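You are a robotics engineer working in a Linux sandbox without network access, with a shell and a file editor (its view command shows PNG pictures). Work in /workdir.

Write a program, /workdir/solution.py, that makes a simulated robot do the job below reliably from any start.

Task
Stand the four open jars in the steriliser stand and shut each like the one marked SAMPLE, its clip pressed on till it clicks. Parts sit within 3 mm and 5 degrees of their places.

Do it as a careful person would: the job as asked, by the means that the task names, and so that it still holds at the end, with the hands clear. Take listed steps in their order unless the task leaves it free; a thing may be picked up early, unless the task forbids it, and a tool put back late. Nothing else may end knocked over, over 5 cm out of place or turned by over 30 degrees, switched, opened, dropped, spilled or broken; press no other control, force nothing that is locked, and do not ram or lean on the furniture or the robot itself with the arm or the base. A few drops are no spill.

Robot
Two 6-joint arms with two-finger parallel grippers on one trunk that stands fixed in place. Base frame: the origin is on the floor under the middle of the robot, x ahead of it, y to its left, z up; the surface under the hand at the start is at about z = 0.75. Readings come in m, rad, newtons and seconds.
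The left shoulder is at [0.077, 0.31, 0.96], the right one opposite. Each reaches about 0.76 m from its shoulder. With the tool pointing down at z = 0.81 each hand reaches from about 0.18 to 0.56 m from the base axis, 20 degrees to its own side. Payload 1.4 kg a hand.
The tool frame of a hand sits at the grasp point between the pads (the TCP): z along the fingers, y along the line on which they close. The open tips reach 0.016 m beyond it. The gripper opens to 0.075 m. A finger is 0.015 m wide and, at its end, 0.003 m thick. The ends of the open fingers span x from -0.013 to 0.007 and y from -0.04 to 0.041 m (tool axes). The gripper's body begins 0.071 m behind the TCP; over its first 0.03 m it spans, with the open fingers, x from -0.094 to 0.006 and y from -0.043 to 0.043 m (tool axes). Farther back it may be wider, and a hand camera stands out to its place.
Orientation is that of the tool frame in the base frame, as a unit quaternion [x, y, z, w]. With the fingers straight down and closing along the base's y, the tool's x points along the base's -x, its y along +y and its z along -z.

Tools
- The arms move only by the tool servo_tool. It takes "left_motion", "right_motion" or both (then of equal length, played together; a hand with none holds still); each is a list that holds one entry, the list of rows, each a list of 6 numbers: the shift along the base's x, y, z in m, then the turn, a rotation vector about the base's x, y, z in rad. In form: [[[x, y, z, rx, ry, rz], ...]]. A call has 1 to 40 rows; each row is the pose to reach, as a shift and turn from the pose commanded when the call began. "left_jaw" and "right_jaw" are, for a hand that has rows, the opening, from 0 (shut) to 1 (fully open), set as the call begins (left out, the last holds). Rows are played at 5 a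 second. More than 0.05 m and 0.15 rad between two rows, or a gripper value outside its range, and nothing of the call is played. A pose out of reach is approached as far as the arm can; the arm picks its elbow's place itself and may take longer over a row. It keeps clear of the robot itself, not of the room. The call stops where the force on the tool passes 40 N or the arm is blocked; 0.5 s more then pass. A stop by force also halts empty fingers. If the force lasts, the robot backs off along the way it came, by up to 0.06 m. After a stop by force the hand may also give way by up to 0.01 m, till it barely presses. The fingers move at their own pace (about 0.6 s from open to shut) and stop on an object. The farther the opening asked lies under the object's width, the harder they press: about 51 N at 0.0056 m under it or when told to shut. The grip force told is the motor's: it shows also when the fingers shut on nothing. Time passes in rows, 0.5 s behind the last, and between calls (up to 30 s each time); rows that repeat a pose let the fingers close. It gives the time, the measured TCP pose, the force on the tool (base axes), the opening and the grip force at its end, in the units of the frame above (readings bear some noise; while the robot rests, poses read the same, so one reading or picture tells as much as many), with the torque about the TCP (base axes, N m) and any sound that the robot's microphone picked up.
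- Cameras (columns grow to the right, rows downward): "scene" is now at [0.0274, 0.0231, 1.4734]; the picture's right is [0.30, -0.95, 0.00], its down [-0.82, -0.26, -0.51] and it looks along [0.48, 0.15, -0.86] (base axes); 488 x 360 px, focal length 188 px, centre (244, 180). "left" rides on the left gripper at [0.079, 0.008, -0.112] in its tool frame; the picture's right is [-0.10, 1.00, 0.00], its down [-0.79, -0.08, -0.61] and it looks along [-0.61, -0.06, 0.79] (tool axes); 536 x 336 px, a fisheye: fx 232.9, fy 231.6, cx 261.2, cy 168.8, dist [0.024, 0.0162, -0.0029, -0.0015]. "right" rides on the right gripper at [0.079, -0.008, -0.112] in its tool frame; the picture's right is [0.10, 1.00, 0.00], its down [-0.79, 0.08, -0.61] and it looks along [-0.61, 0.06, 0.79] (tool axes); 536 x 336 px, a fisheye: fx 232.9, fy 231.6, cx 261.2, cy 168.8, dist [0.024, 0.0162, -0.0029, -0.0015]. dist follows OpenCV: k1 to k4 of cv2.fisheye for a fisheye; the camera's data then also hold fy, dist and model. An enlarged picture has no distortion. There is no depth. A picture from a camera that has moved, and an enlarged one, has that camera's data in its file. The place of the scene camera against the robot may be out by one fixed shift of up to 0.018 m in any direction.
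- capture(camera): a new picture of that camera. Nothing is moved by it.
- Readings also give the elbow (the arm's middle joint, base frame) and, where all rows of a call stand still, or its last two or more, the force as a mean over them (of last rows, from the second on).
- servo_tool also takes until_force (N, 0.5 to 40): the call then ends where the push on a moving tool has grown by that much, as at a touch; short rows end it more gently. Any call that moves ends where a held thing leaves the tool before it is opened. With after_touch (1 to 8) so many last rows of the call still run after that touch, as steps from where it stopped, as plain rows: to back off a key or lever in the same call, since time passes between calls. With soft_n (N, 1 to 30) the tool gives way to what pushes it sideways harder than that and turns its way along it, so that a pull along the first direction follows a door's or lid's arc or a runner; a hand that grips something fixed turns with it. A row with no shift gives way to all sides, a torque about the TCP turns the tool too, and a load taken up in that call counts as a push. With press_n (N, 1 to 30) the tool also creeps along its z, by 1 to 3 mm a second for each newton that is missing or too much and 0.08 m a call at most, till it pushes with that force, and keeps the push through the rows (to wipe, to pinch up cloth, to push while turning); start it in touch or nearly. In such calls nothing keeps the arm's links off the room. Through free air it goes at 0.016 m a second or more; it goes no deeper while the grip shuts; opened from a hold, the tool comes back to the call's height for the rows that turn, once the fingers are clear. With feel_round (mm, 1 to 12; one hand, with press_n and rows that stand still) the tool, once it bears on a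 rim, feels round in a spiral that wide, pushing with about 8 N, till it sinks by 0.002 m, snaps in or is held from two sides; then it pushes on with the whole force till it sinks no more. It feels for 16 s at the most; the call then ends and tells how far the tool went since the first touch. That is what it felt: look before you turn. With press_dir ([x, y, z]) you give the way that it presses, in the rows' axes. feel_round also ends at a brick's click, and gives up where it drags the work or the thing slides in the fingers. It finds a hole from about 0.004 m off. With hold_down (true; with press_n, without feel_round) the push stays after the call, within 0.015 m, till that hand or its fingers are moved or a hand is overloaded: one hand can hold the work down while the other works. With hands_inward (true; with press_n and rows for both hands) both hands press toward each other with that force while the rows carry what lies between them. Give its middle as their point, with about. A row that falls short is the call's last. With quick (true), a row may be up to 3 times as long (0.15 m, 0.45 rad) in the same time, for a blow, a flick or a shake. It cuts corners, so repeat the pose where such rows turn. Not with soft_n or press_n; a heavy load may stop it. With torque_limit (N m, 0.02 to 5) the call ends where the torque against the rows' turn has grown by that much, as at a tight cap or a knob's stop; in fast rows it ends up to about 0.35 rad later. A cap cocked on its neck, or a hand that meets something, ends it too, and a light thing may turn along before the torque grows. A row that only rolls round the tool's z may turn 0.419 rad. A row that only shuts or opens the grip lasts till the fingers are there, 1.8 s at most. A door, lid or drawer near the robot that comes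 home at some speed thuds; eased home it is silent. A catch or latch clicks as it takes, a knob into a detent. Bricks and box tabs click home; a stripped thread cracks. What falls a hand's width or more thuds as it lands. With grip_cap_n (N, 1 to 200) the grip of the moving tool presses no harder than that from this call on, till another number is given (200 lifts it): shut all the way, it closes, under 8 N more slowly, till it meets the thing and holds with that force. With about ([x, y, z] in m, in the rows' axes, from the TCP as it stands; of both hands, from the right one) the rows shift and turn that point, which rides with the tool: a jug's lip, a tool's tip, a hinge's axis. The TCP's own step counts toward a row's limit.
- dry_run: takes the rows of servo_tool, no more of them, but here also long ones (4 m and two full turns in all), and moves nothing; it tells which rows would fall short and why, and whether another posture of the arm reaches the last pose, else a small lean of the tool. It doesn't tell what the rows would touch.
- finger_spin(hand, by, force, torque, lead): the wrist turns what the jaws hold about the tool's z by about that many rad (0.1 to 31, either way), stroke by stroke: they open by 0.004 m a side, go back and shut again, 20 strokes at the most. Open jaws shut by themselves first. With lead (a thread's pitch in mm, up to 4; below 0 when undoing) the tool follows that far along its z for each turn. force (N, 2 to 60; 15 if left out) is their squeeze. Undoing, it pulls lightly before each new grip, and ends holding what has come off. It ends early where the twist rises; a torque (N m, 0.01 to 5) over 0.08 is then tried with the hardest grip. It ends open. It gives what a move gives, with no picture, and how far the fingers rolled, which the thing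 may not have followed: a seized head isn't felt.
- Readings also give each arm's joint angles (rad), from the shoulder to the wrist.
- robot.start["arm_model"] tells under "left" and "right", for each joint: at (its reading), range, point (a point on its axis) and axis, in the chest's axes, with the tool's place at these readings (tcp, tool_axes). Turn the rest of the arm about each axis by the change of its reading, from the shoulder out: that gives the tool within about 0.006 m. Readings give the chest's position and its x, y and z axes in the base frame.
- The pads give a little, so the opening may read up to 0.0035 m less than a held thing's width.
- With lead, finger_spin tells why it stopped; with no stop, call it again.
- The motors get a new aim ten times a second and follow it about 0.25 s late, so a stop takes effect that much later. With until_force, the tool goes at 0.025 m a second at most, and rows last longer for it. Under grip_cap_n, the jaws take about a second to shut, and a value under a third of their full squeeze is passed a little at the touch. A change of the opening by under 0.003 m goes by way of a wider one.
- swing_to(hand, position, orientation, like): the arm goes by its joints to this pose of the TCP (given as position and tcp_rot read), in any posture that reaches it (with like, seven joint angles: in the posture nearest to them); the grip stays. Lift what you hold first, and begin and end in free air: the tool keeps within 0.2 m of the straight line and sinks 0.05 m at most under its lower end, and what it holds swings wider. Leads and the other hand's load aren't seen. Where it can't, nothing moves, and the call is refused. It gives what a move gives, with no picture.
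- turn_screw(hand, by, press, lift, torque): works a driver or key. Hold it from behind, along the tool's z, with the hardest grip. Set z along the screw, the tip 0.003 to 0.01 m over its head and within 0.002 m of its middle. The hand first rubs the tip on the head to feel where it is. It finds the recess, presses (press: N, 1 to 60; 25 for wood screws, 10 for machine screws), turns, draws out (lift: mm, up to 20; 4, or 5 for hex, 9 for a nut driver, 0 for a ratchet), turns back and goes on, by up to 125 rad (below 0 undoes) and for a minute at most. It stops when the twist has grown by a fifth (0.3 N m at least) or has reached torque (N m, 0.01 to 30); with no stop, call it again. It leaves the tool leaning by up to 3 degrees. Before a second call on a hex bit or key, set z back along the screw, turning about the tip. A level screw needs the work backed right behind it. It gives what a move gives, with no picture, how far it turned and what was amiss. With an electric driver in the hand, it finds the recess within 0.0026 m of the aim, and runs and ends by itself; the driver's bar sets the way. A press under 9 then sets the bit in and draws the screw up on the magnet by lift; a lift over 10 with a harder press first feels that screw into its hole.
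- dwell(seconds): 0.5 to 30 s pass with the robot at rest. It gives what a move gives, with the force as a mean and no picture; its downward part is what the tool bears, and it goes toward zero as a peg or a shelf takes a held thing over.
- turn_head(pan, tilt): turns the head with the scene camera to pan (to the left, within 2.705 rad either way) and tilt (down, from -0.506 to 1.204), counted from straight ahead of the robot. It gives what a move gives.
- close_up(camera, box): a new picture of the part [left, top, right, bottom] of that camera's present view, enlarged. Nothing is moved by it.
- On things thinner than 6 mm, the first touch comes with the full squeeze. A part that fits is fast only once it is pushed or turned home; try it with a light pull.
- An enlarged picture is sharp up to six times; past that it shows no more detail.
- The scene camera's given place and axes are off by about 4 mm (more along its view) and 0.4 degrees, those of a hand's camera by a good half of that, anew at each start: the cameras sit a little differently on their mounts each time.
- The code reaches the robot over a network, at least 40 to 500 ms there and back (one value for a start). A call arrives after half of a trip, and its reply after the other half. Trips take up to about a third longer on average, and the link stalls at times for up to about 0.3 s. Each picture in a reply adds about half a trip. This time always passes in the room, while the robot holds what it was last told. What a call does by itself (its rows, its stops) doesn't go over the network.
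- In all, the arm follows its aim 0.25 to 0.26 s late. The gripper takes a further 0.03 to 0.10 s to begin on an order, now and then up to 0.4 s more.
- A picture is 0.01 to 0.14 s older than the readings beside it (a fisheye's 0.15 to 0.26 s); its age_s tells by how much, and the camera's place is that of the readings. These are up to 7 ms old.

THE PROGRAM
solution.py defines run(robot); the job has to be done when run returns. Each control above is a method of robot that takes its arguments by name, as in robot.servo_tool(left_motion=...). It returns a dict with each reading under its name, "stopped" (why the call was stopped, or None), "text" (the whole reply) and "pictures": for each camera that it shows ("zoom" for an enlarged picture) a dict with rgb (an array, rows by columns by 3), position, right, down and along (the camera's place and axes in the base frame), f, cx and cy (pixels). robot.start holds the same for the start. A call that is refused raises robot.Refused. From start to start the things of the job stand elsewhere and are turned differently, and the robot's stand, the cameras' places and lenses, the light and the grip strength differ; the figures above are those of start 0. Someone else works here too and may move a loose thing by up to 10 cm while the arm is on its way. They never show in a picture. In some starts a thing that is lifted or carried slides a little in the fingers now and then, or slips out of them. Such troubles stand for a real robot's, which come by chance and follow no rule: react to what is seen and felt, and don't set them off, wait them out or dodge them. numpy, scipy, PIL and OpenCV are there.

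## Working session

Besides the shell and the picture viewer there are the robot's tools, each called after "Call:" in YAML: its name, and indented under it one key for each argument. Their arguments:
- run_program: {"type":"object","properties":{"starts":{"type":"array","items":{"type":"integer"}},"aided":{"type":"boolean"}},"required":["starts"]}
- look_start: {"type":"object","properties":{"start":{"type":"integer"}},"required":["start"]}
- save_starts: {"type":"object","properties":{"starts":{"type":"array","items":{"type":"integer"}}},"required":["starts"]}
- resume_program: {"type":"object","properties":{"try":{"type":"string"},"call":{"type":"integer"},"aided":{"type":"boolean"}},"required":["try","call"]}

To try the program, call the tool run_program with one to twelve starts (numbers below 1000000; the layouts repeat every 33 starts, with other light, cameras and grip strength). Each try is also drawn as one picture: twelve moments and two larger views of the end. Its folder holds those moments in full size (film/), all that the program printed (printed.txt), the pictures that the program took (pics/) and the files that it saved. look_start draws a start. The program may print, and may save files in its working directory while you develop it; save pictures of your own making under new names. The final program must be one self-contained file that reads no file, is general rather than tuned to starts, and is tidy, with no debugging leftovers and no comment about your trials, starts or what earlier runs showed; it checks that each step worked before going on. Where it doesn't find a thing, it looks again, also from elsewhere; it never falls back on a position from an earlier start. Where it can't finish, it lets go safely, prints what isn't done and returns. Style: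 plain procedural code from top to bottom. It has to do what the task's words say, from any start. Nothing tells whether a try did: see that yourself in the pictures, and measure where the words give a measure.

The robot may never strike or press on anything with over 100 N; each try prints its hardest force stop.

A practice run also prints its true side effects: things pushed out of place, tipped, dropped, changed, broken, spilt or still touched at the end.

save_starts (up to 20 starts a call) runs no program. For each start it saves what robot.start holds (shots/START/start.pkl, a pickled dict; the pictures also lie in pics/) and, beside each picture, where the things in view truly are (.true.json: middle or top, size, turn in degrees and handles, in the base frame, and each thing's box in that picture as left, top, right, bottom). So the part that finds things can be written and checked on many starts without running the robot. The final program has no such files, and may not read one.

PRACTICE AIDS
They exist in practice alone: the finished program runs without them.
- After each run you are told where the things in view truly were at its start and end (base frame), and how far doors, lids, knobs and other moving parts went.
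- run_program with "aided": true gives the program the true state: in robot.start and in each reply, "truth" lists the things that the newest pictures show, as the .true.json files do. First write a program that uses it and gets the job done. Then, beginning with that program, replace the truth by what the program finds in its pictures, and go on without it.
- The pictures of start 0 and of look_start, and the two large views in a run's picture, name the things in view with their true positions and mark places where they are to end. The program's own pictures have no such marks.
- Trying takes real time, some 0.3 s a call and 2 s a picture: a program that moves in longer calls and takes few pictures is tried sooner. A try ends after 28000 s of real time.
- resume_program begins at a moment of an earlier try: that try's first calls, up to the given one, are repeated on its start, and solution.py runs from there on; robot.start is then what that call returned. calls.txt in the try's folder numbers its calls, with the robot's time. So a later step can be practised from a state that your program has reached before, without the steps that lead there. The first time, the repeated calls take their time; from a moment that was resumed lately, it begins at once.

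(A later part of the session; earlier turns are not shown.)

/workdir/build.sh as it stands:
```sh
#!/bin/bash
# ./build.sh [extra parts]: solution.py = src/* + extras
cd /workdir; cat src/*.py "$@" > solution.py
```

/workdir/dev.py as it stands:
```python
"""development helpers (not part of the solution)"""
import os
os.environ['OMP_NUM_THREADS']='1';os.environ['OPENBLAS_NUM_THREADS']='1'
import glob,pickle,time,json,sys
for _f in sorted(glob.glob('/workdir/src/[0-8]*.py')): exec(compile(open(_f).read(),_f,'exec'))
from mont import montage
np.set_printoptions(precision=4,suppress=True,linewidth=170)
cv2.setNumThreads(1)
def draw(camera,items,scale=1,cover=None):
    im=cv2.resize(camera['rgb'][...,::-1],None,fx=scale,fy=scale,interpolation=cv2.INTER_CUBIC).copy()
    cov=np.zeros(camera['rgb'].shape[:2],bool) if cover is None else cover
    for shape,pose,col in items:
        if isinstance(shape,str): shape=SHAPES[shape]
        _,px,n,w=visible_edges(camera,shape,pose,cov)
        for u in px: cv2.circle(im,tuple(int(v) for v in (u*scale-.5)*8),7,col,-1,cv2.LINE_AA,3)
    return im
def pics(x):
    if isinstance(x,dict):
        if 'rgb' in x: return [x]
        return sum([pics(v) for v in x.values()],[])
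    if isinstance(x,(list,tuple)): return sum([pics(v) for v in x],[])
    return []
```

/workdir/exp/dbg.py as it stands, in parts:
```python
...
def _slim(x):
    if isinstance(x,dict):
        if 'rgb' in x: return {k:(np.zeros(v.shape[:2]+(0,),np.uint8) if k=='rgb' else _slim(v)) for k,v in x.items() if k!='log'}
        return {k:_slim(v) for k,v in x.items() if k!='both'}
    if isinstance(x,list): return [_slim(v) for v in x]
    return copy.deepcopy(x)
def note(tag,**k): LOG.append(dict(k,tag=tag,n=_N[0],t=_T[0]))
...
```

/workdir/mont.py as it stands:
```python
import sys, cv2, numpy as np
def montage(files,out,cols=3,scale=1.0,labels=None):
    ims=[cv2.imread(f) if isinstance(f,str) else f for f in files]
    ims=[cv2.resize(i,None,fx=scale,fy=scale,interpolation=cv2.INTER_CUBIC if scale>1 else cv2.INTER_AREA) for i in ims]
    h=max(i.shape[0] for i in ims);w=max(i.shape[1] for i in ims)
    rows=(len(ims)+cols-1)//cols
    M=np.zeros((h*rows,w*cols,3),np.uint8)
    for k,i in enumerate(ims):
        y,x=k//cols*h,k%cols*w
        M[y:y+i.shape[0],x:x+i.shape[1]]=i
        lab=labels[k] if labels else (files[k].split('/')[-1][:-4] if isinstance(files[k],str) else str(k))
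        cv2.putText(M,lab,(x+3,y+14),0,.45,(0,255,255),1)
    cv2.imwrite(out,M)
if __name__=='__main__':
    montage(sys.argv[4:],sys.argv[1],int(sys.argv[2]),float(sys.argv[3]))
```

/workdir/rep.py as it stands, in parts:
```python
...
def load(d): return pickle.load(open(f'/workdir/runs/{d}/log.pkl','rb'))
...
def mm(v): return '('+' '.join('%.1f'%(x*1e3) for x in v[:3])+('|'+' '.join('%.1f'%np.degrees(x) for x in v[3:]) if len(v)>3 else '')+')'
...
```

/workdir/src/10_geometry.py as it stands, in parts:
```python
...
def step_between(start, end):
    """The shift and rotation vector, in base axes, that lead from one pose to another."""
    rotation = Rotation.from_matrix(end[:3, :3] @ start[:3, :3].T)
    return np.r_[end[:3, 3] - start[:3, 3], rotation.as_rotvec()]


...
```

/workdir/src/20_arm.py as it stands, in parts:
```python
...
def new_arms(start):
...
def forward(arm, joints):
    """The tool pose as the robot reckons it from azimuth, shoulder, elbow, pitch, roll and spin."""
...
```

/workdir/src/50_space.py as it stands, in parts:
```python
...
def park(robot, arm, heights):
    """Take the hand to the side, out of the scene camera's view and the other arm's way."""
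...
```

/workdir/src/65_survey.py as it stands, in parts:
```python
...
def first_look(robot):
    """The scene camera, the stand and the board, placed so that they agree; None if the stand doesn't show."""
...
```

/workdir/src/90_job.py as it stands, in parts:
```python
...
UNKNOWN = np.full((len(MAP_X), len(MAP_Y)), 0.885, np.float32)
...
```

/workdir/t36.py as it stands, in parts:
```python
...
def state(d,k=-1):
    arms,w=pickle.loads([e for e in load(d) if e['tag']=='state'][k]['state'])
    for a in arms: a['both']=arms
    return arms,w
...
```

```bash
cd /workdir; cat rep.py; cat mkresume.py; cat t21.py; cat t36.py; cat t38.py
```

```text
"""rep.py RUN [from_move to_move] : what a logged try did"""
from dev import *
import zlib
def load(d): return pickle.load(open(f'/workdir/runs/{d}/log.pkl','rb'))
def cam_of(L,n,tag='pic'):
    e=[e for e in L if e['tag']==tag and e['n']==n][0];return dict(e['cam'],rgb=cv2.imdecode(e['png'],1)[...,::-1].copy())
def cover_of(f,c): return np.zeros(c['rgb'].shape[:2],bool) if f['cover'] is None else np.unpackbits(np.frombuffer(zlib.decompress(f['cover']),np.uint8))[:c['rgb'].shape[0]*c['rgb'].shape[1]].reshape(c['rgb'].shape[:2]).astype(bool)
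def mm(v): return '('+' '.join('%.1f'%(x*1e3) for x in v[:3])+('|'+' '.join('%.1f'%np.degrees(x) for x in v[3:]) if len(v)>3 else '')+')'
def lean(h): return np.degrees(np.arctan2(h[0,2] if abs(h[1,2])<1e-6 else h[1,2],-h[2,2]))
def show(d,ns,out='pics/m.png',cols=4,scale=.75,plain=False):
    L=load(d);ims=[]
    for n in ns:
        c=cam_of(L,n);im=c['rgb'][...,::-1].copy()
        for f,col in zip([] if plain else [e for e in L if e['tag']=='fit' and e['pic']==n],((255,255,0),(0,255,0),(255,0,255),(0,255,255))):
            im=draw(dict(c,rgb=im[...,::-1],pose=f.get('campose',c['pose'])),[(f['kind'] or f['shape'],f['pose'],col)],cover=cover_of(f,c))
        ims.append(im[::-1,::-1].copy())
    montage(ims,out,cols,scale,[str(n) for n in ns])
def report(d,a=0,b=99,plays=False):
    L=load(d);k=-1;line='';quiet=False;last=None
    for e in L:
        t=e['tag']
        if t=='move': k+=1
        if not a<=max(k,0)<=b: continue
        if t=='move': print('\n#%d n%d t%d %s %s %d° %s->%s %s cost %.1f cpu %.0f'%(k,e['n'],e['t'],e['kind'],e['arm'],lean(e['hold']),(e['pose'][:3,3]*1e3).round(),(e['goal'][:3,3]*1e3).round(),'SEAT' if e['final'] else 'rest',e['cost'],e['cpu']))
        elif t=='in' and e['f']=='search': quiet=True
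        elif t=='out' and e['f']=='search': quiet=False
        elif t=='fit' and e['by']!='sight_stand' and not quiet and (e['pic'],e['by'])!=last: last=e['pic'],e['by'];print('  fit%d %s %s %.2f %s'%(e['pic'],e['by'],e['kind'],e['support'],mm(step_between(e['guess'],e['pose']))))
        elif t=='creep': tg=e['target'];line='  creep '+mm(e['start'][:3])
        elif t=='play' and e['by']=='creep': line+=' '+mm(step_between(e['tip'],tg)[:3])
        elif t=='play' and (plays or e['by']=='press_home'): print('  play',e['n'],e['by'],e['rows'],mm(e['tip'][:3,3]),(e['lag']*1e3).round(),'w%.1f'%(e['opening']*1e3),e['load'])
        elif t=='crept': print(line,'rot',np.degrees(e['miss'][3:]).round(1))
        elif t=='call' and (e['stopped'] or e['snd']): print('  !!',e['n'],e['stopped'],e['snd'])
        elif t=='out': print('  ',e['f'],e['r'])
        elif t=='took': print('  took',e['ok'],'%.1f'%(e['opening']*1e3))
        elif t=='put': print('  put',e['ok'],mm(e['pose'][:3,3]),mm(e['off']) if 'off' in e else '')
        elif t=='holes': print('  holes',e['pic'],e['step'] if e['step'] is None else mm(e['step']))
def brief(d):
    L=load(d);out=[];k=-1
    for e in L:
        t=e['tag']
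        if t=='move': k+=1;out.append('%d %s%s%d%s'%(k,e['kind'][0].upper(),e['arm'][0],round(lean(e['hold'])),'' if e['final'] else '~'))
        elif t=='call' and (e['stopped'] or (e['snd'] and e['snd']!=['heard: snap'])):
            w='[%d %s %s]'%(e['n'],(e['stopped'] or '')[:70],' '.join(e['snd']))
            if out: out[-1]+=w
            else: out.append(w)
        elif out and t=='out' and (e['f'] in('square_up','search','anchor') or e['f']=='lower' and not e['r']): out[-1]+=' '+{'square_up':'SQ','search':'SEARCH','anchor':'ANCH','lower':'re'}[e['f']]
        elif t=='took' and not e['ok']: out[-1]+=' NOTAKE'
        elif t=='put': out[-1]+=(' %.1f'%(np.linalg.norm(e['off'][:2])*1e3) if np.linalg.norm(e['off'])<.02 else '')+('' if e['ok'] else ' NOPUT')
    arms,world=pickle.loads([e for e in L if e['tag']=='state'][-1]['state'])
    print(d,'t%d'%L[-1]['t'],[len(s) for s in world['stacks']],'loose',[t['kind'] for t in world['things'] if t['kind']!='sample'],'|','|'.join(o for o in out if len(sys.argv)>3 or any(w in o for w in('NO','[','re re','SQ SQ','SEARCH','ANCH'))or '.' in o and float(o.split()[-1])>2.2)[:700],'moves',k+1)
if sys.argv[1:2]==['b']:
    for d in sorted(glob.glob('/workdir/runs/%s*'%sys.argv[2])):
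        try: brief(os.path.basename(d))
        except Exception as x: print(d,repr(x))
elif __name__=='__main__': report(sys.argv[1],*map(int,sys.argv[2:]))
"""mkresume.py RUN K : exp/state.py holds the state before move K"""
from rep import *
import base64
e=[e for e in load(sys.argv[1]) if e['tag']=='state'][int(sys.argv[2])]
open('/workdir/exp/state.py','w').write('STATE=%r\n'%base64.b64encode(zlib.compress(e['state']))+'''def resumed(robot):
    arms,world=pickle.loads(zlib.decompress(base64.b64decode(STATE)))
    for a in arms: a['both']=arms
    return arms,world
LIMIT['moves']=%d
def main(robot): work(robot,*resumed(robot))
'''%int(sys.argv[3]));print('call',e['n'])
# planner over the true layouts
from dev import *
from lst import things as truth
S=pickle.load(open('pics/surveys.pkl','rb'))
def mk(s):
    st=pickle.load(open(f'shots/{s}/start.pkl','rb'));arms=new_arms(st)
    T=truth(s);t=[t for t in T if 'stand' in t['name']][0]
    stand=shift(*t['centre'][:2],PLATE)@turn('z',np.radians((t['yaw']+45)%90-45))
    R=np.array([t['centre'] for t in T if 'rubber' in t['name']]);b=R.mean(0)-[.011,.365,0]
    w={'stand':stand,'board':shift(b[0],b[1],BOARD),'fixtures':[],'things':[],'stacks':[[] for _ in range(4)]}
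    for t in T:
        for k,n,m in (('jar','ratat',.037),('ring','rubber',.0015),('lid','lid',.0075),('clip','clip',.021)):
            if n in t['name']:
                tl=np.radians(t['tilt']);yaw=turn('z',np.radians(t['yaw']-(90 if k=='clip' else 0)))
                if k=='jar' and tl>1: Rm=turn('y',tl)
                elif k=='clip' and tl>1: Rm=yaw@turn('y',tl)
                else: Rm=turn('y',tl if t['centre'][0]>b[0] else -tl)@yaw
                w['things'].append({'kind':k,'pose':shift(*t['centre'])@Rm@shift(z=-m)})
    w['things'].append({'kind':'sample','pose':shift(b[0]+.12,b[1]-.39,.786)})
    note_fixtures(w);return arms,w
def lab(m):
    tz=m['hold']['tools'][0]
    return '%s%d'%(m['arm']['name'][0].upper(),round(np.degrees(np.arctan2(tz[0,2] if abs(tz[1,2])<1e-6 else tz[1,2],-tz[2,2]))))
def nm(t): return '%s%d/%d'%(t['kind'][0],t['pose'][0,3]*100,t['pose'][1,3]*100)
if __name__=='__main__':
  for s in [int(a) for a in sys.argv[1:]] or range(33):
    arms,w=mk(s);t0=time.time();o=''
    cups=[w['stand']@shift(*p) for p in CUP_PLACES]
    order=np.argsort([-min(np.linalg.norm(c[:2,3]-a['base'][:2]) for a in arms) for c in cups])
    for it in range(8):
        ms=[(t,plan_fetching(arms,w,t)) for t in w['things'] if t['kind']!='sample' and will_be_shut_in(arms,w,t)]
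        ok=[m for t,m in ms if m]
        if not ok: o+=''.join('NOFETCH(%s) '%nm(t) for t,m in ms);break
        m=min(ok,key=lambda m:m['cost']);o+='%s:%s>%d/%d '%(nm(m['thing']),lab(m),*(m['goal'][:2,3]*100));m['thing']['pose']=m['goal']
    for kind in SEATS:
        o+=' '+kind[0].upper()+':'
        for i in order:
            for it in range(5):
                cand=[t for t in w['things'] if t['kind']==kind]
                if not cand or len(w['stacks'][i])!=list(SEATS).index(kind): break
                m=plan_seating(arms,w,i,kind)
                if m is None: o+='FAIL(%s)'%','.join(map(nm,cand));break
                th=m['thing'];th['pose']=m['goal']
                o+=lab(m)+('(%.0f) '%m['cost'] if m['final'] else '>')
                if m['final']:
                    w['things']=[t for t in w['things'] if t is not th];w['stacks'][i].append(th);break
    print(s,o,'%.0fs'%(time.time()-t0),flush=True)
from rep import *
def state(d,k=-1):
    arms,w=pickle.loads([e for e in load(d) if e['tag']=='state'][k]['state'])
    for a in arms: a['both']=arms
    return arms,w
if __name__=='__main__':
  for d in sys.argv[1:]:
    arms,w=state(d);print(d,[len(s) for s in w['stacks']],'board',mm(w['board'][:3,3]),'rack',mm(w['rack'][:3,3]),'fixtures',[(mm(f.min(0)),mm(f.max(0))) for f in w['fixtures']])
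    for t in w['things']:
        if t['kind']=='sample': continue
        m=margins_of(heights_of(w,[t]));c=taking_costs(arms,t,m)
        print('  ',t['kind'],mm(t['pose'][:3,3]),'z',t['pose'][:3,2].round(2),'x',t['pose'][:3,0].round(2),'sup %.2f'%t['support'],'take %.1f'%c.min())
    for cup,s in enumerate(w['stacks']):
        if len(s)<4:
            kind=list(SEATS)[len(s)];print('  cup',cup,kind,'seat %.1f'%cost_table(arms,kind,seat_poses(w,cup,kind),margins_of(heights_of(w,s))).min(),'strays',len(strays_at(w,cup)))
# re-run the finder on a logged scene view: t38.py RUN K kind
from t36 import *
d,k,kind=sys.argv[1],int(sys.argv[2]),sys.argv[3]
L=load(d);arms,w=state(d,k);n=[e for e in L if e['tag']=='state'][k]['n']
e=[e for e in L if e['tag']=='view' and e['n']<=n][-1];view=dict(e['cam'],rgb=cv2.imdecode(e['png'],1)[...,::-1].astype(np.float32))
w['things']=[t for t in w['things'] if t['kind']!=kind]
masks,ground=colour_masks(view,w['cast']),ground_of(w);known=sum(w['stacks'],w['things']);cover=silhouettes(view,map(points_of,known))
mask=masks[kind]&~cover&~silhouettes(view,w['fixtures'] if kind=='jar' else [])
F=[recognise(view,kind,p,ground,cover) for p in patches(view,mask,kind)]
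for t in F: print(mm(landmark(t)),t['pose'][:3,2].round(2),'%.2f'%t['support'])
im=view['rgb'].astype(np.uint8);im[mask]=im[mask]//2+np.uint8([0,0,127]);im[cover]//=2
cv2.imwrite('pics/m.png',draw(dict(view,rgb=im),[(kind,t['pose'],(0,255,0)) for t in F],cover=cover))
```

```bash
cd /workdir; python3 rep.py 022_start38; python3 - <<'E'
from rep import *
L=load('022_start38')
for e in L:
    if e['tag']=='anchor': print(e['n'],e['command'].round(3),e['joints'].round(3),e['text'][:900])
    if e['tag']=='play': print(e['n'],e['by'],e['rows'],e['joints'].round(2),(e['lag']*1e3).round())
E
cat runs/022_start38/printed.txt | head; cat runs/022_start38/calls.txt | tail -20
```

```text
#0 n6 t0 ring left 35° [616. 431. 763.]->[563.   8. 830.] SEAT cost 4.9 cpu 0
   anchor None
  took False 18.8
7 [0.119 0.962 1.028 0.566 0.303 0.315] [0.134 0.995 0.908 0.723 0.262 0.302] time_s: 484.9
left_position: [0.6244, 0.4068, 0.8532]
left_tcp_rot: [-0.24, 0.929, 0.104, 0.263]
left_contact_force: [-15.7, -1.4, -0.6]
left_torque: [-0.08, 0.16, -0.11]
left_gripper_width: 0.0188
left_finger_force: 0.1
left_joint angles: [-0.134, 0.995, 0.0, 0.908, 0.723, 1.833, 0.302]
left_elbow: [0.299, 0.3321, 1.104]
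right_position: [0.1693, -0.4855, 0.9956]
right_tcp_rot: [0.469, 0.883, -0.016, 0.014]
right_contact_force: [-0.2, -0.4, 0.7]
right_torque: [0.04, -0.05, -0.02]
right_gripper_width: 0.075
right_finger_force: 0.0
right_joint angles: [-1.018, -0.086, 0.0, 1.84, 1.347, 1.585, -0.042]
right_elbow: [0.0591, -0.2981, 1.2229]
left joints allow a turn about the tool's z of: [2.443, -1.745]
chest position: [-0.0001, 0.0002, 0.96]
chest axes: [[1.0, 0.0, 0.0], [0.0, 1.0, 0.0], [0.0, 0.0, 1.0]]
head pan, tilt: [-0.002, 1.028]
8 travel 20 [0.14 0.99 0.91 0.72 0.26 0.3 ] [-1.  5. -7.  3.  2.  0.]
9 travel 19 [ 0.95 -0.02  1.77  1.43  0.01  0.05] [ 10. -24.  16.  20. -17. -19.]
10 arrive 15 [ 0.95 -0.02  1.77  1.43  0.01  0.04] [  9.  16.  15. -21. -16.  17.]
228 476.2 s close_up
229 476.5 s close_up
230 476.8 s close_up
231 477.1 s close_up
232 477.4 s close_up
233 477.7 s close_up
234 478.0 s close_up
235 478.2 s close_up
236 478.5 s close_up
237 478.8 s close_up
238 484.9 s servo_tool
239 485.8 s swing_to
240 490.4 s servo_tool
241 494.1 s servo_tool
242 494.3 s close_up
243 494.6 s close_up
244 494.8 s close_up
245 495.1 s close_up
246 495.4 s close_up
247 495.7 s close_up
```

```bash
cd /workdir; python3 - <<'E'
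from t36 import *
L=load('022_start38')
arms,w=state('022_start38',0);a=arms[0]
e=[e for e in L if e['tag']=='anchor'][0]
print(mm(step_between(forward(a,e['command']),forward(a,e['joints']))))
print('park cmd-joints',((a['command']-a['joints'])*1e3).round(),mm(step_between(forward(a,a['command']),forward(a,a['joints']))),'lag',(a['lag']*1e3).round())
L=load('021_start38')
for i,e in enumerate(L):
    if e['tag']=='play' and e['arm']=='left' and e['by']in('travel',) and e['n']<330: print(e['n'],e['by'],e['rows'],e['joints'].round(2),(e['lag']*1e3).round())
E
```

```text
(-8.0 1.6 7.4|-2.1 4.0 -1.0)
park cmd-joints [  5. -29.  47. -59. -12.  25.] (-2.9 -0.8 7.0|-1.6 1.8 -1.8) lag [  8.  -2.  25. -44. -15.  18.]
1 travel 15 [ 0.99 -0.04  1.78  1.39  0.01  0.01] [  8. -22.  15.  20. -12.  15.]
14 travel 21 [-0.49  0.47  1.39  0.97 -0.01 -0.01] [ -9.  23. -17. -26.  15.  11.]
20 travel 8 [-0.49  0.47  1.4   0.96 -0.   -0.  ] [  1. -17. -19.  20.   0.   1.]
21 travel 13 [-0.08  0.17  1.84  0.87 -0.48 -1.04] [ 11. -32.  27. -30. -20. -19.]
25 travel 8 [-0.08  0.16  1.83  0.87 -0.49 -1.05] [  4. -24. -12.  14.  -1.   2.]
26 travel 19 [-0.9   0.15  1.85  0.85  0.49  1.04] [-11.  21.   2.  -5.  20.  23.]
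30 travel 8 [-0.91  0.17  1.83  0.86  0.49  1.05] [  3. -25. -25.  29.   0.   2.]
31 travel 13 [-0.49 -0.03  2.19  0.23 -0.01  0.  ] [  6. -28.  20. -27. -12. -17.]
35 travel 13 [-0.72  0.77  0.89  1.28  0.24  0.9 ] [-7. 14. -1. 17. 17. 17.]
39 travel 8 [-0.72  0.76  0.91  1.27  0.24  0.9 ] [  2.  16. -17.  20.  -0.   1.]
40 travel 22 [ 0.95 -0.01  1.76  1.45  0.01  0.04] [ 11. -20.  11.  23. -16. -14.]
77 travel 20 [-0.12  0.75  1.22  0.6   0.09  0.07] [ -6.  27. -20. -25.  13.  12.]
85 travel 9 [-0.12  0.76  1.04  0.81  0.06  0.07] [  2. -69. -17.  -8.   3.  -1.]
86 travel 13 [-0.52  0.89  0.85  0.83  0.02 -0.04] [-10.  14. -36. -33. -11. -15.]
105 travel 8 [-0.51  0.89  0.96  0.68 -0.01 -0.02] [  0. -47. -11.  17.   4.  -0.]
106 travel 13 [-0.63  0.96  0.86  0.79  0.59  0.71] [-10.  30. -18.  21.  22.  18.]
119 travel 8 [-0.62  0.96  0.87  0.77  0.54  0.7 ] [  0. -47.  -9.  15.   2.  -2.]
120 travel 24 [ 0.95 -0.01  1.76  1.45  0.01  0.04] [ 14. -17.  13.  22. -16. -18.]
128 travel 17 [-0.1   0.26  1.93  0.51  0.06  0.04] [-10.  14.  10. -29.  19.  13.]
137 travel 9 [-0.09  0.25  1.85  0.66  0.03  0.06] [  1. -45. -29.   4.   1.   1.]
138 travel 12 [-0.39  0.89  0.84  1.02  0.19  0.32] [ -9.  14. -24.   3.  22.  13.]
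153 travel 8 [-0.38  0.9   0.9   0.93  0.14  0.33] [ -0. -42. -18.  19.   5.  -2.]
154 travel 22 [ 0.95 -0.    1.76  1.45  0.01  0.04] [  6. -25.  15.  23. -13. -12.]
162 travel 20 [-0.45  0.08  2.11  0.67  0.   -0.11] [-10. -12.  17. -28.   2. -12.]
171 travel 9 [-0.44  0.08  2.01  0.81 -0.02 -0.1 ] [  1. -36. -30.  13.   2.   1.]
172 travel 12 [-0.62  0.87  0.84  1.19  0.05  0.06] [ -6.  12. -20.   4.  16.   8.]
185 travel 8 [-0.6   0.91  0.87  1.11  0.02  0.07] [  0. -19. -15.  21.   4.   0.]
186 travel 23 [ 0.95 -0.    1.77  1.44  0.03  0.04] [  7. -23.  13.  22. -15. -10.]
194 travel 25 [-0.23  1.05  0.85  0.45 -0.19 -0.23] [ -7.  37. -35. -21. -15. -18.]
204 travel 10 [-0.21  0.91  0.83  0.61 -0.25 -0.22] [  1. -69. -24. -13.  -0.  -1.]
205 travel 12 [-0.42  0.16  2.03  0.16 -0.06 -0.11] [ -8. -43.   5. -66.  21.  13.]
223 travel 8 [-0.4   0.29  2.01  0.06 -0.1  -0.07] [  3. -53.  37. -63.   2.  -1.]
224 travel 21 [0.95 0.04 1.72 1.48 0.   0.02] [  5. -69.  16. -20.  20.  24.]
233 travel 20 [0.13 0.99 0.89 0.72 0.27 0.3 ] [-1.  4. -5.  4.  0.  2.]
234 travel 19 [ 0.95 -0.02  1.78  1.43  0.01  0.04] [  9. -19.  13.  23. -16. -15.]
242 travel 19 [ 0.31  1.    0.87  0.74 -0.26 -0.51] [ -7.  19.   4. -42. -15. -13.]
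246 travel 9 [ 0.31  1.    0.98  0.61 -0.26 -0.52] [  1. -42. -22.  24.   2.   5.]
247 travel 11 [ 0.25  0.84  1.29  0.42  0.05 -0.03] [ -9. -39.  14. -26.  22.  19.]
258 travel 7 [ 0.25  0.86  1.28  0.41  0.06 -0.01] [-10. -39. -17.  21.  20. -16.]
270 travel 9 [0.26 0.79 1.14 0.58 0.02 0.01] [  1. -49.  -9.  16.   0.   2.]
271 travel 17 [-0.48  0.9   0.94  0.68  0.   -0.07] [ -8.  27. -17.  22.  -2. -14.]
275 travel 8 [-0.48  0.91  0.92  0.71  0.   -0.08] [  0. -51.  -3.  10.   2.   4.]
276 travel 7 [-0.48  0.84  1.06  0.61  0.01 -0.13] [ -7. -45.  25. -33.  14. -18.]
284 travel 7 [-0.48  0.85  1.05  0.61  0.01 -0.13] [ -9.  26. -19.  20.  21. -12.]
295 travel 24 [ 0.95 -0.01  1.78  1.44  0.01  0.04] [ 10. -19.   5.  27.  14.  16.]
303 travel 17 [0.18 0.67 1.41 0.64 0.06 0.03] [ -9.  28. -22. -26.  17.  16.]
314 travel 9 [0.19 0.66 1.32 0.74 0.05 0.07] [  2. -43. -18.  20.   3.   2.]
315 travel 14 [-0.41  0.88  0.93  0.91 -0.02 -0.15] [-12.  21.  -8.  14. -12. -12.]
326 travel 7 [-0.4   0.86  0.95  0.9  -0.02 -0.12] [-10.  27. -23.  22.  17. -17.]
```

```bash
cd /workdir; python3 - <<'E'
from t36 import *
L=load('021_start38')
for i,e in enumerate(L):
    if e['tag']=='play' and 193<e['n']<226: print(e['n'],e['by'],e['rows'],e['joints'].round(2),(e['lag']*1e3).round(),mm(e['tip'][:3,3]),e['load'])
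    if e['tag']=='call' and 193<e['n']<226 and e['text']: print(e['text'][:300])
E
```

```text
194 travel 25 [-0.23  1.05  0.85  0.45 -0.19 -0.23] [ -7.  37. -35. -21. -15. -18.] (678.4 130.5 880.5) 0.0
195 arrive 15 [-0.23  1.08  0.89  0.41 -0.18 -0.23] [ 10.  26.  24. -34. -18.  16.] (676.0 130.9 853.3) 0.0
196 hand_view 1 [-0.23  1.08  0.89  0.41 -0.19 -0.23] [  9.  26.  24. -34. -16.  16.] (675.9 130.9 853.1) 0.0
198 creep 9 [-0.22  1.14  0.88  0.37 -0.22 -0.22] [  9.  29.  -2. -33. -18.  10.] (678.5 130.9 825.5) 0.0
199 creep 6 [-0.22  1.16  0.87  0.36 -0.22 -0.22] [  5.  30.  -7. -29. -18.   5.] (679.5 130.1 819.0) 0.0
200 creep 6 [-0.21  1.16  0.87  0.35 -0.24 -0.22] [  9.  34. -11. -13. -17.   5.] (679.9 130.2 819.2) 0.0
201 creep 6 [-0.21  1.16  0.87  0.35 -0.25 -0.22] [  9.  34. -11. -17. -16.   5.] (678.4 129.9 815.1) 0.0
202 set_jaws 5 [-0.21  1.16  0.87  0.35 -0.25 -0.22] [  8.  33. -11. -15. -11.   7.] (678.6 130.0 815.1) 0.0
203 rise 9 [-0.21  1.09  0.88  0.4  -0.25 -0.22] [  1. -61. -28.  -6.   4.  -1.] (680.7 127.0 785.0) 1.5
204 travel 10 [-0.21  0.91  0.83  0.61 -0.25 -0.22] [  1. -69. -24. -13.  -0.  -1.] (662.0 131.0 885.5) 1.5
205 travel 12 [-0.42  0.16  2.03  0.16 -0.06 -0.11] [ -8. -43.   5. -66.  21.  13.] (462.8 107.4 874.8) 1.5
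206 arrive 16 [-0.42  0.3   2.17 -0.12 -0.06 -0.11] [ 10.  12.   3. -61. -20.  14.] (461.9 107.1 802.7) 1.5
207 hand_view 1 [-0.42  0.3   2.17 -0.12 -0.06 -0.11] [ 11.  12.  -1. -56. -20.  14.] (461.4 107.2 801.9) 1.5
209 creep 6 [-0.41  0.35  2.17 -0.16 -0.09 -0.07] [ 10.  14. -19. -67. -18.  14.] (464.2 105.2 789.2) 1.5
210 creep 6 [-0.4   0.35  2.17 -0.17 -0.09 -0.07] [  8.  -8. -20. -68.  -7.   3.] (466.8 105.4 790.3) 1.5
211 creep 6 [-0.4   0.35  2.17 -0.18 -0.1  -0.07] [  5.  -6. -20. -62. -14.   5.] (468.5 103.2 792.1) 1.5
212 creep 6 [-0.4   0.35  2.17 -0.18 -0.1  -0.07] [ 10.  -7. -21. -37. -10.   6.] (468.6 103.6 792.0) 1.5
213 creep 6 [-0.4   0.35  2.17 -0.18 -0.1  -0.06] [  5.  -7. -21. -37.  -5.  15.] (468.8 103.4 792.2) 1.5
214 creep 9 [-0.4   0.39  2.17 -0.19 -0.1  -0.06] [  6.  15. -19. -60.  -8.   5.] (465.9 104.7 776.9) 1.5
215 creep 6 [-0.4   0.42  2.17 -0.21 -0.1  -0.06] [  6.  14. -17. -69.  -8.   5.] (466.0 104.5 767.7) 1.5
216 creep 6 [-0.4   0.42  2.17 -0.22 -0.1  -0.07] [  5.  -8. -20. -65.  -8.   6.] (468.0 104.4 768.6) 1.5
217 creep 6 [-0.4   0.42  2.17 -0.22 -0.1  -0.06] [  6.  16. -19. -54. -17.   5.] (466.9 103.5 765.5) 1.5
218 creep 6 [-0.4   0.43  2.17 -0.23 -0.1  -0.06] [  9.  16. -19. -49.  -8.   5.] (469.0 104.2 765.2) 1.5
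219 set_jaws 5 [-0.4   0.43  2.17 -0.23 -0.1  -0.07] [ 10.  16. -20. -51.  -8.   6.] (468.1 104.0 764.9) 1.5
220 rise 8 [-0.4   0.32  2.12 -0.08 -0.1  -0.07] [  1. -44.  41. -74.   6.  -1.] (465.3 106.3 873.1) 0.0
221 hand_view 1 [-0.4   0.32  2.11 -0.08 -0.1  -0.07] [  1. -44.  41. -75.   6.  -1.] (465.1 106.4 873.0) 0.0
223 travel 8 [-0.4   0.29  2.01  0.06 -0.1  -0.07] [  3. -53.  37. -63.   2.  -1.] (473.7 101.6 901.8) 0.0
224 travel 21 [0.95 0.04 1.72 1.48 0.   0.02] [  5. -69.  16. -20.  20.  24.] (181.7 483.7 999.1) 0.0
225 arrive 15 [0.95 0.03 1.73 1.47 0.   0.03] [  5. -29.  47. -59. -12.  25.] (181.3 482.7 998.5) 0.0
```

```bash
cd /workdir; ./build.sh; cat dev.py | head -30; cat lst.py; (python3 t21.py $(seq 0 16) > /tmp/p1.txt 2>&1 &) ; python3 t21.py $(seq 17 32) > /tmp/p2.txt 2>&1; sleep 20; cat /tmp/p1.txt /tmp/p2.txt | grep -E "FAIL|NOFETCH|Error"
```

```text
"""development helpers (not part of the solution)"""
import os
os.environ['OMP_NUM_THREADS']='1';os.environ['OPENBLAS_NUM_THREADS']='1'
import glob,pickle,time,json,sys
for _f in sorted(glob.glob('/workdir/src/[0-8]*.py')): exec(compile(open(_f).read(),_f,'exec'))
from mont import montage
np.set_printoptions(precision=4,suppress=True,linewidth=170)
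cv2.setNumThreads(1)
def draw(camera,items,scale=1,cover=None):
    im=cv2.resize(camera['rgb'][...,::-1],None,fx=scale,fy=scale,interpolation=cv2.INTER_CUBIC).copy()
    cov=np.zeros(camera['rgb'].shape[:2],bool) if cover is None else cover
    for shape,pose,col in items:
        if isinstance(shape,str): shape=SHAPES[shape]
        _,px,n,w=visible_edges(camera,shape,pose,cov)
        for u in px: cv2.circle(im,tuple(int(v) for v in (u*scale-.5)*8),7,col,-1,cv2.LINE_AA,3)
    return im
def pics(x):
    if isinstance(x,dict):
        if 'rgb' in x: return [x]
        return sum([pics(v) for v in x.values()],[])
    if isinstance(x,(list,tuple)): return sum([pics(v) for v in x],[])
    return []
import json,sys,glob
def things(s):
    out=[]
    for c in ['scene','left','right']:
        for t in json.load(open(f'shots/{s}/pics/000_{c}.true.json'))['things']:
            if not any(o['name']==t['name'] and o['centre']==t['centre'] for o in out): out.append(t)
    return sorted(out,key=lambda t:t['name'])
if __name__=='__main__':
  for s in sys.argv[1:]:
    print('start',s)
    for t in things(s):
        print('  ',{k:v for k,v in t.items() if k not in('box',)})
1 j69/5:L52>35/-8  J:L30(2) L20(1) L15(0) L10(0)  R:L30(2) L20(1) L10(0) L5(0)  L:L30(2) L25(1) R20(1) FAIL(l69/-2) C:R35(3) L35(6) R44(9)  12s
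11  J:L20(1) L15(0) L40(3) FAIL(j68/14) R:L20(1) L15(0) L5(0)  L:L20(1) L15(0) L10(0)  C:L25(2) R0>L20(1) R35>L10(0)  12s
12 c71/14:L62>40/-1  J:L30(2) L25(1) L10(0) L52(6)  R:L30(2) L25(1) L10(0) L40(3)  L:L35(3) L30(2) L20(1) FAIL(l73/-15) C:L35(3) L30(2) FAIL(c74/4) 7s
23  J:L15(0) L5(0) L-5(1) L120>L46(5)  R:L15(0) L5(0) L0(0) L0(0)  L:L15(0) L20(1) R5(0) R15(1)  C:R15(1) R20>L10(0) FAIL(c54/-25)FAIL(c54/-25) 20s
26  J:L25(1) L20(1) L5(0) L40(3)  R:L25(1) L20(1) L5(0) L30(2)  L:L25(1) L20(1) L30(2) L40(3)  C:L48(5) R10>L20(1) FAIL(c70/5)FAIL(c70/5) 11s
32 l25/16:L-10>25/7  J:L5(0) L0(1) L20(1) L25(1)  R:L5(0) L0(0) L0(0) L5(0)  L:L5(0) L0(0) R20(1) FAIL(l21/-15) C:R30(3) R35>L5(0) L30(6)  13s
```

```bash
cd /workdir; cat t20.py; python3 - <<'E'
import pickle
S=pickle.load(open('pics/surveys.pkl','rb'));print(type(S),len(S));k=list(S)[0];print(k,type(S[k]),[ (type(x),list(x)[:8] if isinstance(x,dict) else None) for x in (S[k] if isinstance(S[k],(list,tuple)) else [S[k]])])
E
ls runs | sed 's/_start.*//' | uniq -c | tr '\n' ' '; cat /tmp/p1.txt /tmp/p2.txt | cut -c1-200
```

```text
from dev import *
S=pickle.load(open('pics/surveys.pkl','rb'))
from lst import things as truth
KN={'jar':'ratat','ring':'rubber','lid':'lid','clip':'clip'}
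MID={'jar':.037,'ring':.0015,'lid':.0075,'clip':.021}
ims=[];res={k:[] for k in RESTS}
for s in [int(a) for a in sys.argv[1:]] or S:
    d=S[s];view=d['view'];stand=d['stand'];t0=time.time()
    masks=colour_masks(view,stand);B=find_board(view,stand);corners=moved(B,box_corners(*BOARD_HALF,0,0))[[0,2,6,4]]
    ground=np.full((len(MAP_X),len(MAP_Y)),TABLE,np.float32);add_block(ground,corners)
    sz=np.linalg.norm(corners-np.roll(corners,1,0),axis=1)[:2]
    found=[]
    for kind in RESTS:
        cl=[points_of(t) for t in found]
        if found: cl.append(moved(shift(*found[0]['pose'][:2,3]),box_corners(.042,.042,BOARD,.786)))
        if kind=='jar': cl.append(moved(B@shift(.011,.365),box_corners(.15,.02,0,.014)))
        cover=silhouettes(view,cl)
        c=sorted([recognise(view,kind,p,ground,cover) for p in patches(view,masks[kind]&~cover,kind)],key=lambda t:-t['support'])
        n=1 if kind=='sample' else 4;found+=c[:n];o=[]
        for t in c:
            if kind=='sample': o.append('%.2f'%t['support']);continue
            p=moved(t['pose'],[[0,0,MID[kind]]])[0];T=[u for u in d['truth'] if KN[kind] in u['name']]
            u=min(T,key=lambda u:np.linalg.norm(p-u['centre']));e=np.linalg.norm(p-u['centre'])
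            tl=np.degrees(np.arccos(t['pose'][2,2]))
            ch=np.mean([edge_support(view,SHAPES[kind],shift(.004*np.cos(a),.004*np.sin(a))@t['pose'],cover) for a in np.arange(6)*1.05]);o.append('%d-%d'%(t['support']*100,ch*100)+('(%d%s)'%(e*1e3,'/%d:%d'%(tl,u['tilt']) if abs(tl-u['tilt'])>6 else '') if e<.03 else 'x[%d,%d/%d]'%(p[0]*100,p[1]*100,tl)))
            if kind=='jar':
                sil=silhouettes(view,[points_of(t)]);r,y=tints(view,stand);o[-1]+='c%d,%d'%(masks['jar'][sil].mean()*100,y[sil].mean()*100)
            if t['support']<.44 and e>.03: o.pop()
        res[kind].append('%2d '%s+' '.join(o))
    print(s,np.degrees(B[1,0]).round(1),(corners.mean(0)-stand[:3,3])[:2],'%.1fs'%(time.time()-t0))
    im=draw(view,[(t['kind'],t['pose'],(255,255,0)) for t in found]);cv2.polylines(im,[project(view,corners).astype(np.int32)],True,(0,255,0));cv2.imwrite(f'pics/sv{s}.png',im.astype(np.uint8))
for k in ('jar',): print(k);print('\n'.join(res[k]))
<class 'dict'> 12
0 <class 'dict'> [(<class 'dict'>, ['scene', 'tiles', 'stand', 'truth', 'view'])]
      1 002       1 004       1 005       2 006       1 007       1 008       1 009       2 010       1 011      12 012       1 013       1 014       1 015       1 016       2 017       1 018       6 019       2 020      12 021       1 022 0 c63/7:L-70>38/-5  J:L10(0) L5(0) L0(0) L30(2)  R:L10(0) L5(0) L0(0) L20(1)  L:L15(1) L35(3) R35(5) L40(3)  C:L15(3) L48(7) R60(6)  15s
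1 j69/5:L52>35/-8  J:L30(2) L20(1) L15(0) L10(0)  R:L30(2) L20(1) L10(0) L5(0)  L:L30(2) L25(1) R20(1) FAIL(l69/-2) C:R35(3) L35(6) R44(9)  12s
2  J:L10(0) L5(0) L30(2) L130>R46(6)  R:L10(0) L5(0) L0(0) L20(1)  L:L15(0) L10(0) L20(1) L35(3)  C:L15(1) L42(4) R44(4)  14s
3  J:L5(0) L0(0) L-5(0) L20(1)  R:L5(0) L0(0) L0(0) L0(0)  L:L10(0) L25(1) R15(1) R25(1)  C:R25(1) R40(3) R10(0)  4s
4  J:L20(1) L10(0) L5(0) L35(3)  R:L20(1) L10(0) L5(0) L0(0)  L:R25(1) R40(3) R10(0) L-5(4)  C:R25(2) R5>L15(0) R-130>R58(6)  16s
5  J:L30(2) L20(1) L15(0) L42(4)  R:L30(2) L20(1) L10(0) L5(0)  L:L30(2) L25(1) R20(1) R30(4)  C:R42(4) R5>L25(1) R44>L15(0)  10s
6  J:L20(1) L5(0) L30(2) L110>L54(5)  R:L20(1) L10(0) L5(0) L0(0)  L:R10(0) L10(0) R0(1) L-10(3)  C:R20(1) R25(3) R25>L10(0)  18s
7  J:L20(1) L15(0) L42(4) L44(4)  R:L20(1) L15(0) L5(0) L30(2)  L:L25(1) L15(1) L5(0) L30(2)  C:L25(3) R46>L20(1) R40(4)  7s
8 c64/3:L42>36/1  J:L10(0) L5(0) L0(0) L25(2)  R:L10(0) L5(0) L0(0) L20(1)  L:L15(0) L10(0) L15(1) R46(4)  C:L15(2) L10(2) L35(3)  6s
9 c66/14:L50>35/0  J:L25(1) L20(1) L10(0) L44(4)  R:L25(1) L20(1) L10(0) L5(0)  L:L25(1) L20(1) R30(2) R40(3)  C:L25(3) L20(3) R50(9)  6s
10  J:L20(1) L15(0) L42(4) L140>R52(6)  R:L25(1) L15(0) L5(0) L0(0)  L:R20(1) L25(1) R10(0) R35(3)  C:R25(2) R50(7) R46(8)  21s
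11  J:L20(1) L15(0) L40(3) FAIL(j68/14) R:L20(1) L15(0) L5(0)  L:L20(1) L15(0) L10(0)  C:L25(2) R0>L20(1) R35>L10(0)  12s
12 c71/14:L62>40/-1  J:L30(2) L25(1) L10(0) L52(6)  R:L30(2) L25(1) L10(0) L40(3)  L:L35(3) L30(2) L20(1) FAIL(l73/-15) C:L35(3) L30(2) FAIL(c74/4) 7s
13  J:R40(3) L40(3) R20(1) L50(4)  R:L46(5) L40(3) L30(2) L20(1)  L:R40(4) L40(3) R20(1) R35(3)  C:R40(4) L48(6) R25(2)  4s
14  J:L20(1) L15(0) L30(2) L40(3)  R:L20(1) L15(0) L5(0) L25(2)  L:L20(1) L15(0) L25(1) FAIL(l69/2) C:L25(2) L30(3) R56>L10(0)  7s
17  J:L15(1) L5(0) L0(0) L0(0)  R:L15(0) L5(0) L5(0) L0(0)  L:R15(0) L20(1) R5(1) L-15(5)  C:R15(1) L15(2) R44(5)  5s
18  J:L5(0) L0(0) L0(0) L-5(0)  R:L10(0) L5(0) L0(0) L0(0)  L:L10(0) L5(0) R10(0) R25(2)  C:L5(5) R-5>L5(0) R20>L0(0)  11s
19  J:L15(0) L5(0) L0(0) L0(0)  R:L15(0) L10(0) L0(0) L0(0)  L:L15(0) L10(2) R20(1) R40(3)  C:L25(1) L30(2) R20(1)  4s
20  J:L30(2) L20(1) L15(0) L40(3)  R:L30(2) L20(1) L15(0) L5(0)  L:R30(2) L25(1) R15(0) L25(1)  C:R40(5) R44(5) R15(1)  4s
21  J:L5(0) L0(0) L0(0) L-5(0)  R:L5(0) L0(0) L0(0) L0(0)  L:R5(0) L15(0) L20(2) R-20(4)  C:R10(0) L5(1) R15(1)  5s
22  J:L15(0) L5(0) L0(0) L0(0)  R:L10(0) L5(0) L0(0) L0(0)  L:R15(1) L10(0) R30(1) L-25(4)  C:R20(1) R30(3) R44>L5(0)  7s
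23  J:L15(0) L5(0) L-5(1) L120>L46(5)  R:L15(0) L5(0) L0(0) L0(0)  L:L15(0) L20(1) R5(0) R15(1)  C:R15(1) R20>L10(0) FAIL(c54/-25)FAIL(c54/-25) 20s
24  J:L20(1) L10(0) L5(0) L30(2)  R:L20(1) L10(0) L5(0) L0(0)  L:R25(1) L10(0) R10(0) L25(1)  C:R25(2) R35(6) L5(2)  4s
25 c63/9:L35>33/6  J:L10(0) L5(0) L0(0) L0(0)  R:L10(0) L5(0) L0(0) L25(1)  L:L10(0) L5(1) L25(1) L42(6)  C:L10(0) L15(1) L0(1)  6s
26  J:L25(1) L20(1) L5(0) L40(3)  R:L25(1) L20(1) L5(0) L30(2)  L:L25(1) L20(1) L30(2) L40(3)  C:L48(5) R10>L20(1) FAIL(c70/5)FAIL(c70/5) 11s
27 c60/11:L40>30/-15  J:L15(0) L10(0) L0(0) L30(2)  R:L15(1) L10(0) L5(0) L0(0)  L:L15(1) L10(0) R15(1) R40(3)  C:L20(1) L40(4) R15(2)  6s
28  J:L5(0) L-5(1) L-5(0) L110>L50(5)  R:L10(0) L5(0) L0(0) L0(0)  L:L15(0) L20(1) R30(4) L-25(3)  C:R25(2) R30>L5(0) L30>R10(0)  14s
29  J:L25(1) L10(0) L5(0) L0(0)  R:L20(1) L10(0) L5(0) L0(0)  L:L25(1) L20(1) R10(1) R46(4)  C:L25(2) L42(4) R10(1)  4s
30  J:L0(0) L0(0) L-5(0) L10(0)  R:L0(0) L0(0) L0(0) L15(0)  L:L5(0) L5(0) L15(0) L42(4)  C:L20(2) L5(1) L-20(4)  4s
31  J:L20(1) L10(0) L5(0) L120>L60(5)  R:L20(1) L10(0) L5(0) L0(0)  L:R25(3) L15(0) R10(0) R42(4)  C:R25(2) L20(3) R10(1)  15s
32 l25/16:L-10>25/7  J:L5(0) L0(1) L20(1) L25(1)  R:L5(0) L0(0) L0(0) L5(0)  L:L5(0) L0(0) R20(1) FAIL(l21/-15) C:R30(3) R35>L5(0) L30(6)  13s
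```

```bash
cd /workdir; python3 - <<'E'
import pickle
S=pickle.load(open('pics/surveys.pkl','rb'));print(list(S),[len(d['truth']) for d in S.values()])
E
cat > exp/survey.py <<'E'
def main(robot):
    arms=new_arms(robot.start)
    for arm in arms: park(robot,arm,UNKNOWN)
    world=first_look(robot)
    note('state',state=pickle.dumps(_slim([arms,world])))
E
./build.sh exp/dbg.py exp/survey.py; ls runs | grep -E "^0(12|19|20)"|tr '\n' ' '
```

```text
[0, 2, 4, 6, 8, 10, 13, 16, 19, 22, 23, 29] [16, 16, 16, 16, 16, 16, 16, 16, 16, 16, 16, 16]
012_start0 012_start10 012_start13 012_start16 012_start19 012_start2 012_start22 012_start23 012_start29 012_start4 012_start6 012_start8 019_start18 019_start2 019_start20 019_start3 019_start5 019_start7 020_start3 020_start9 
```

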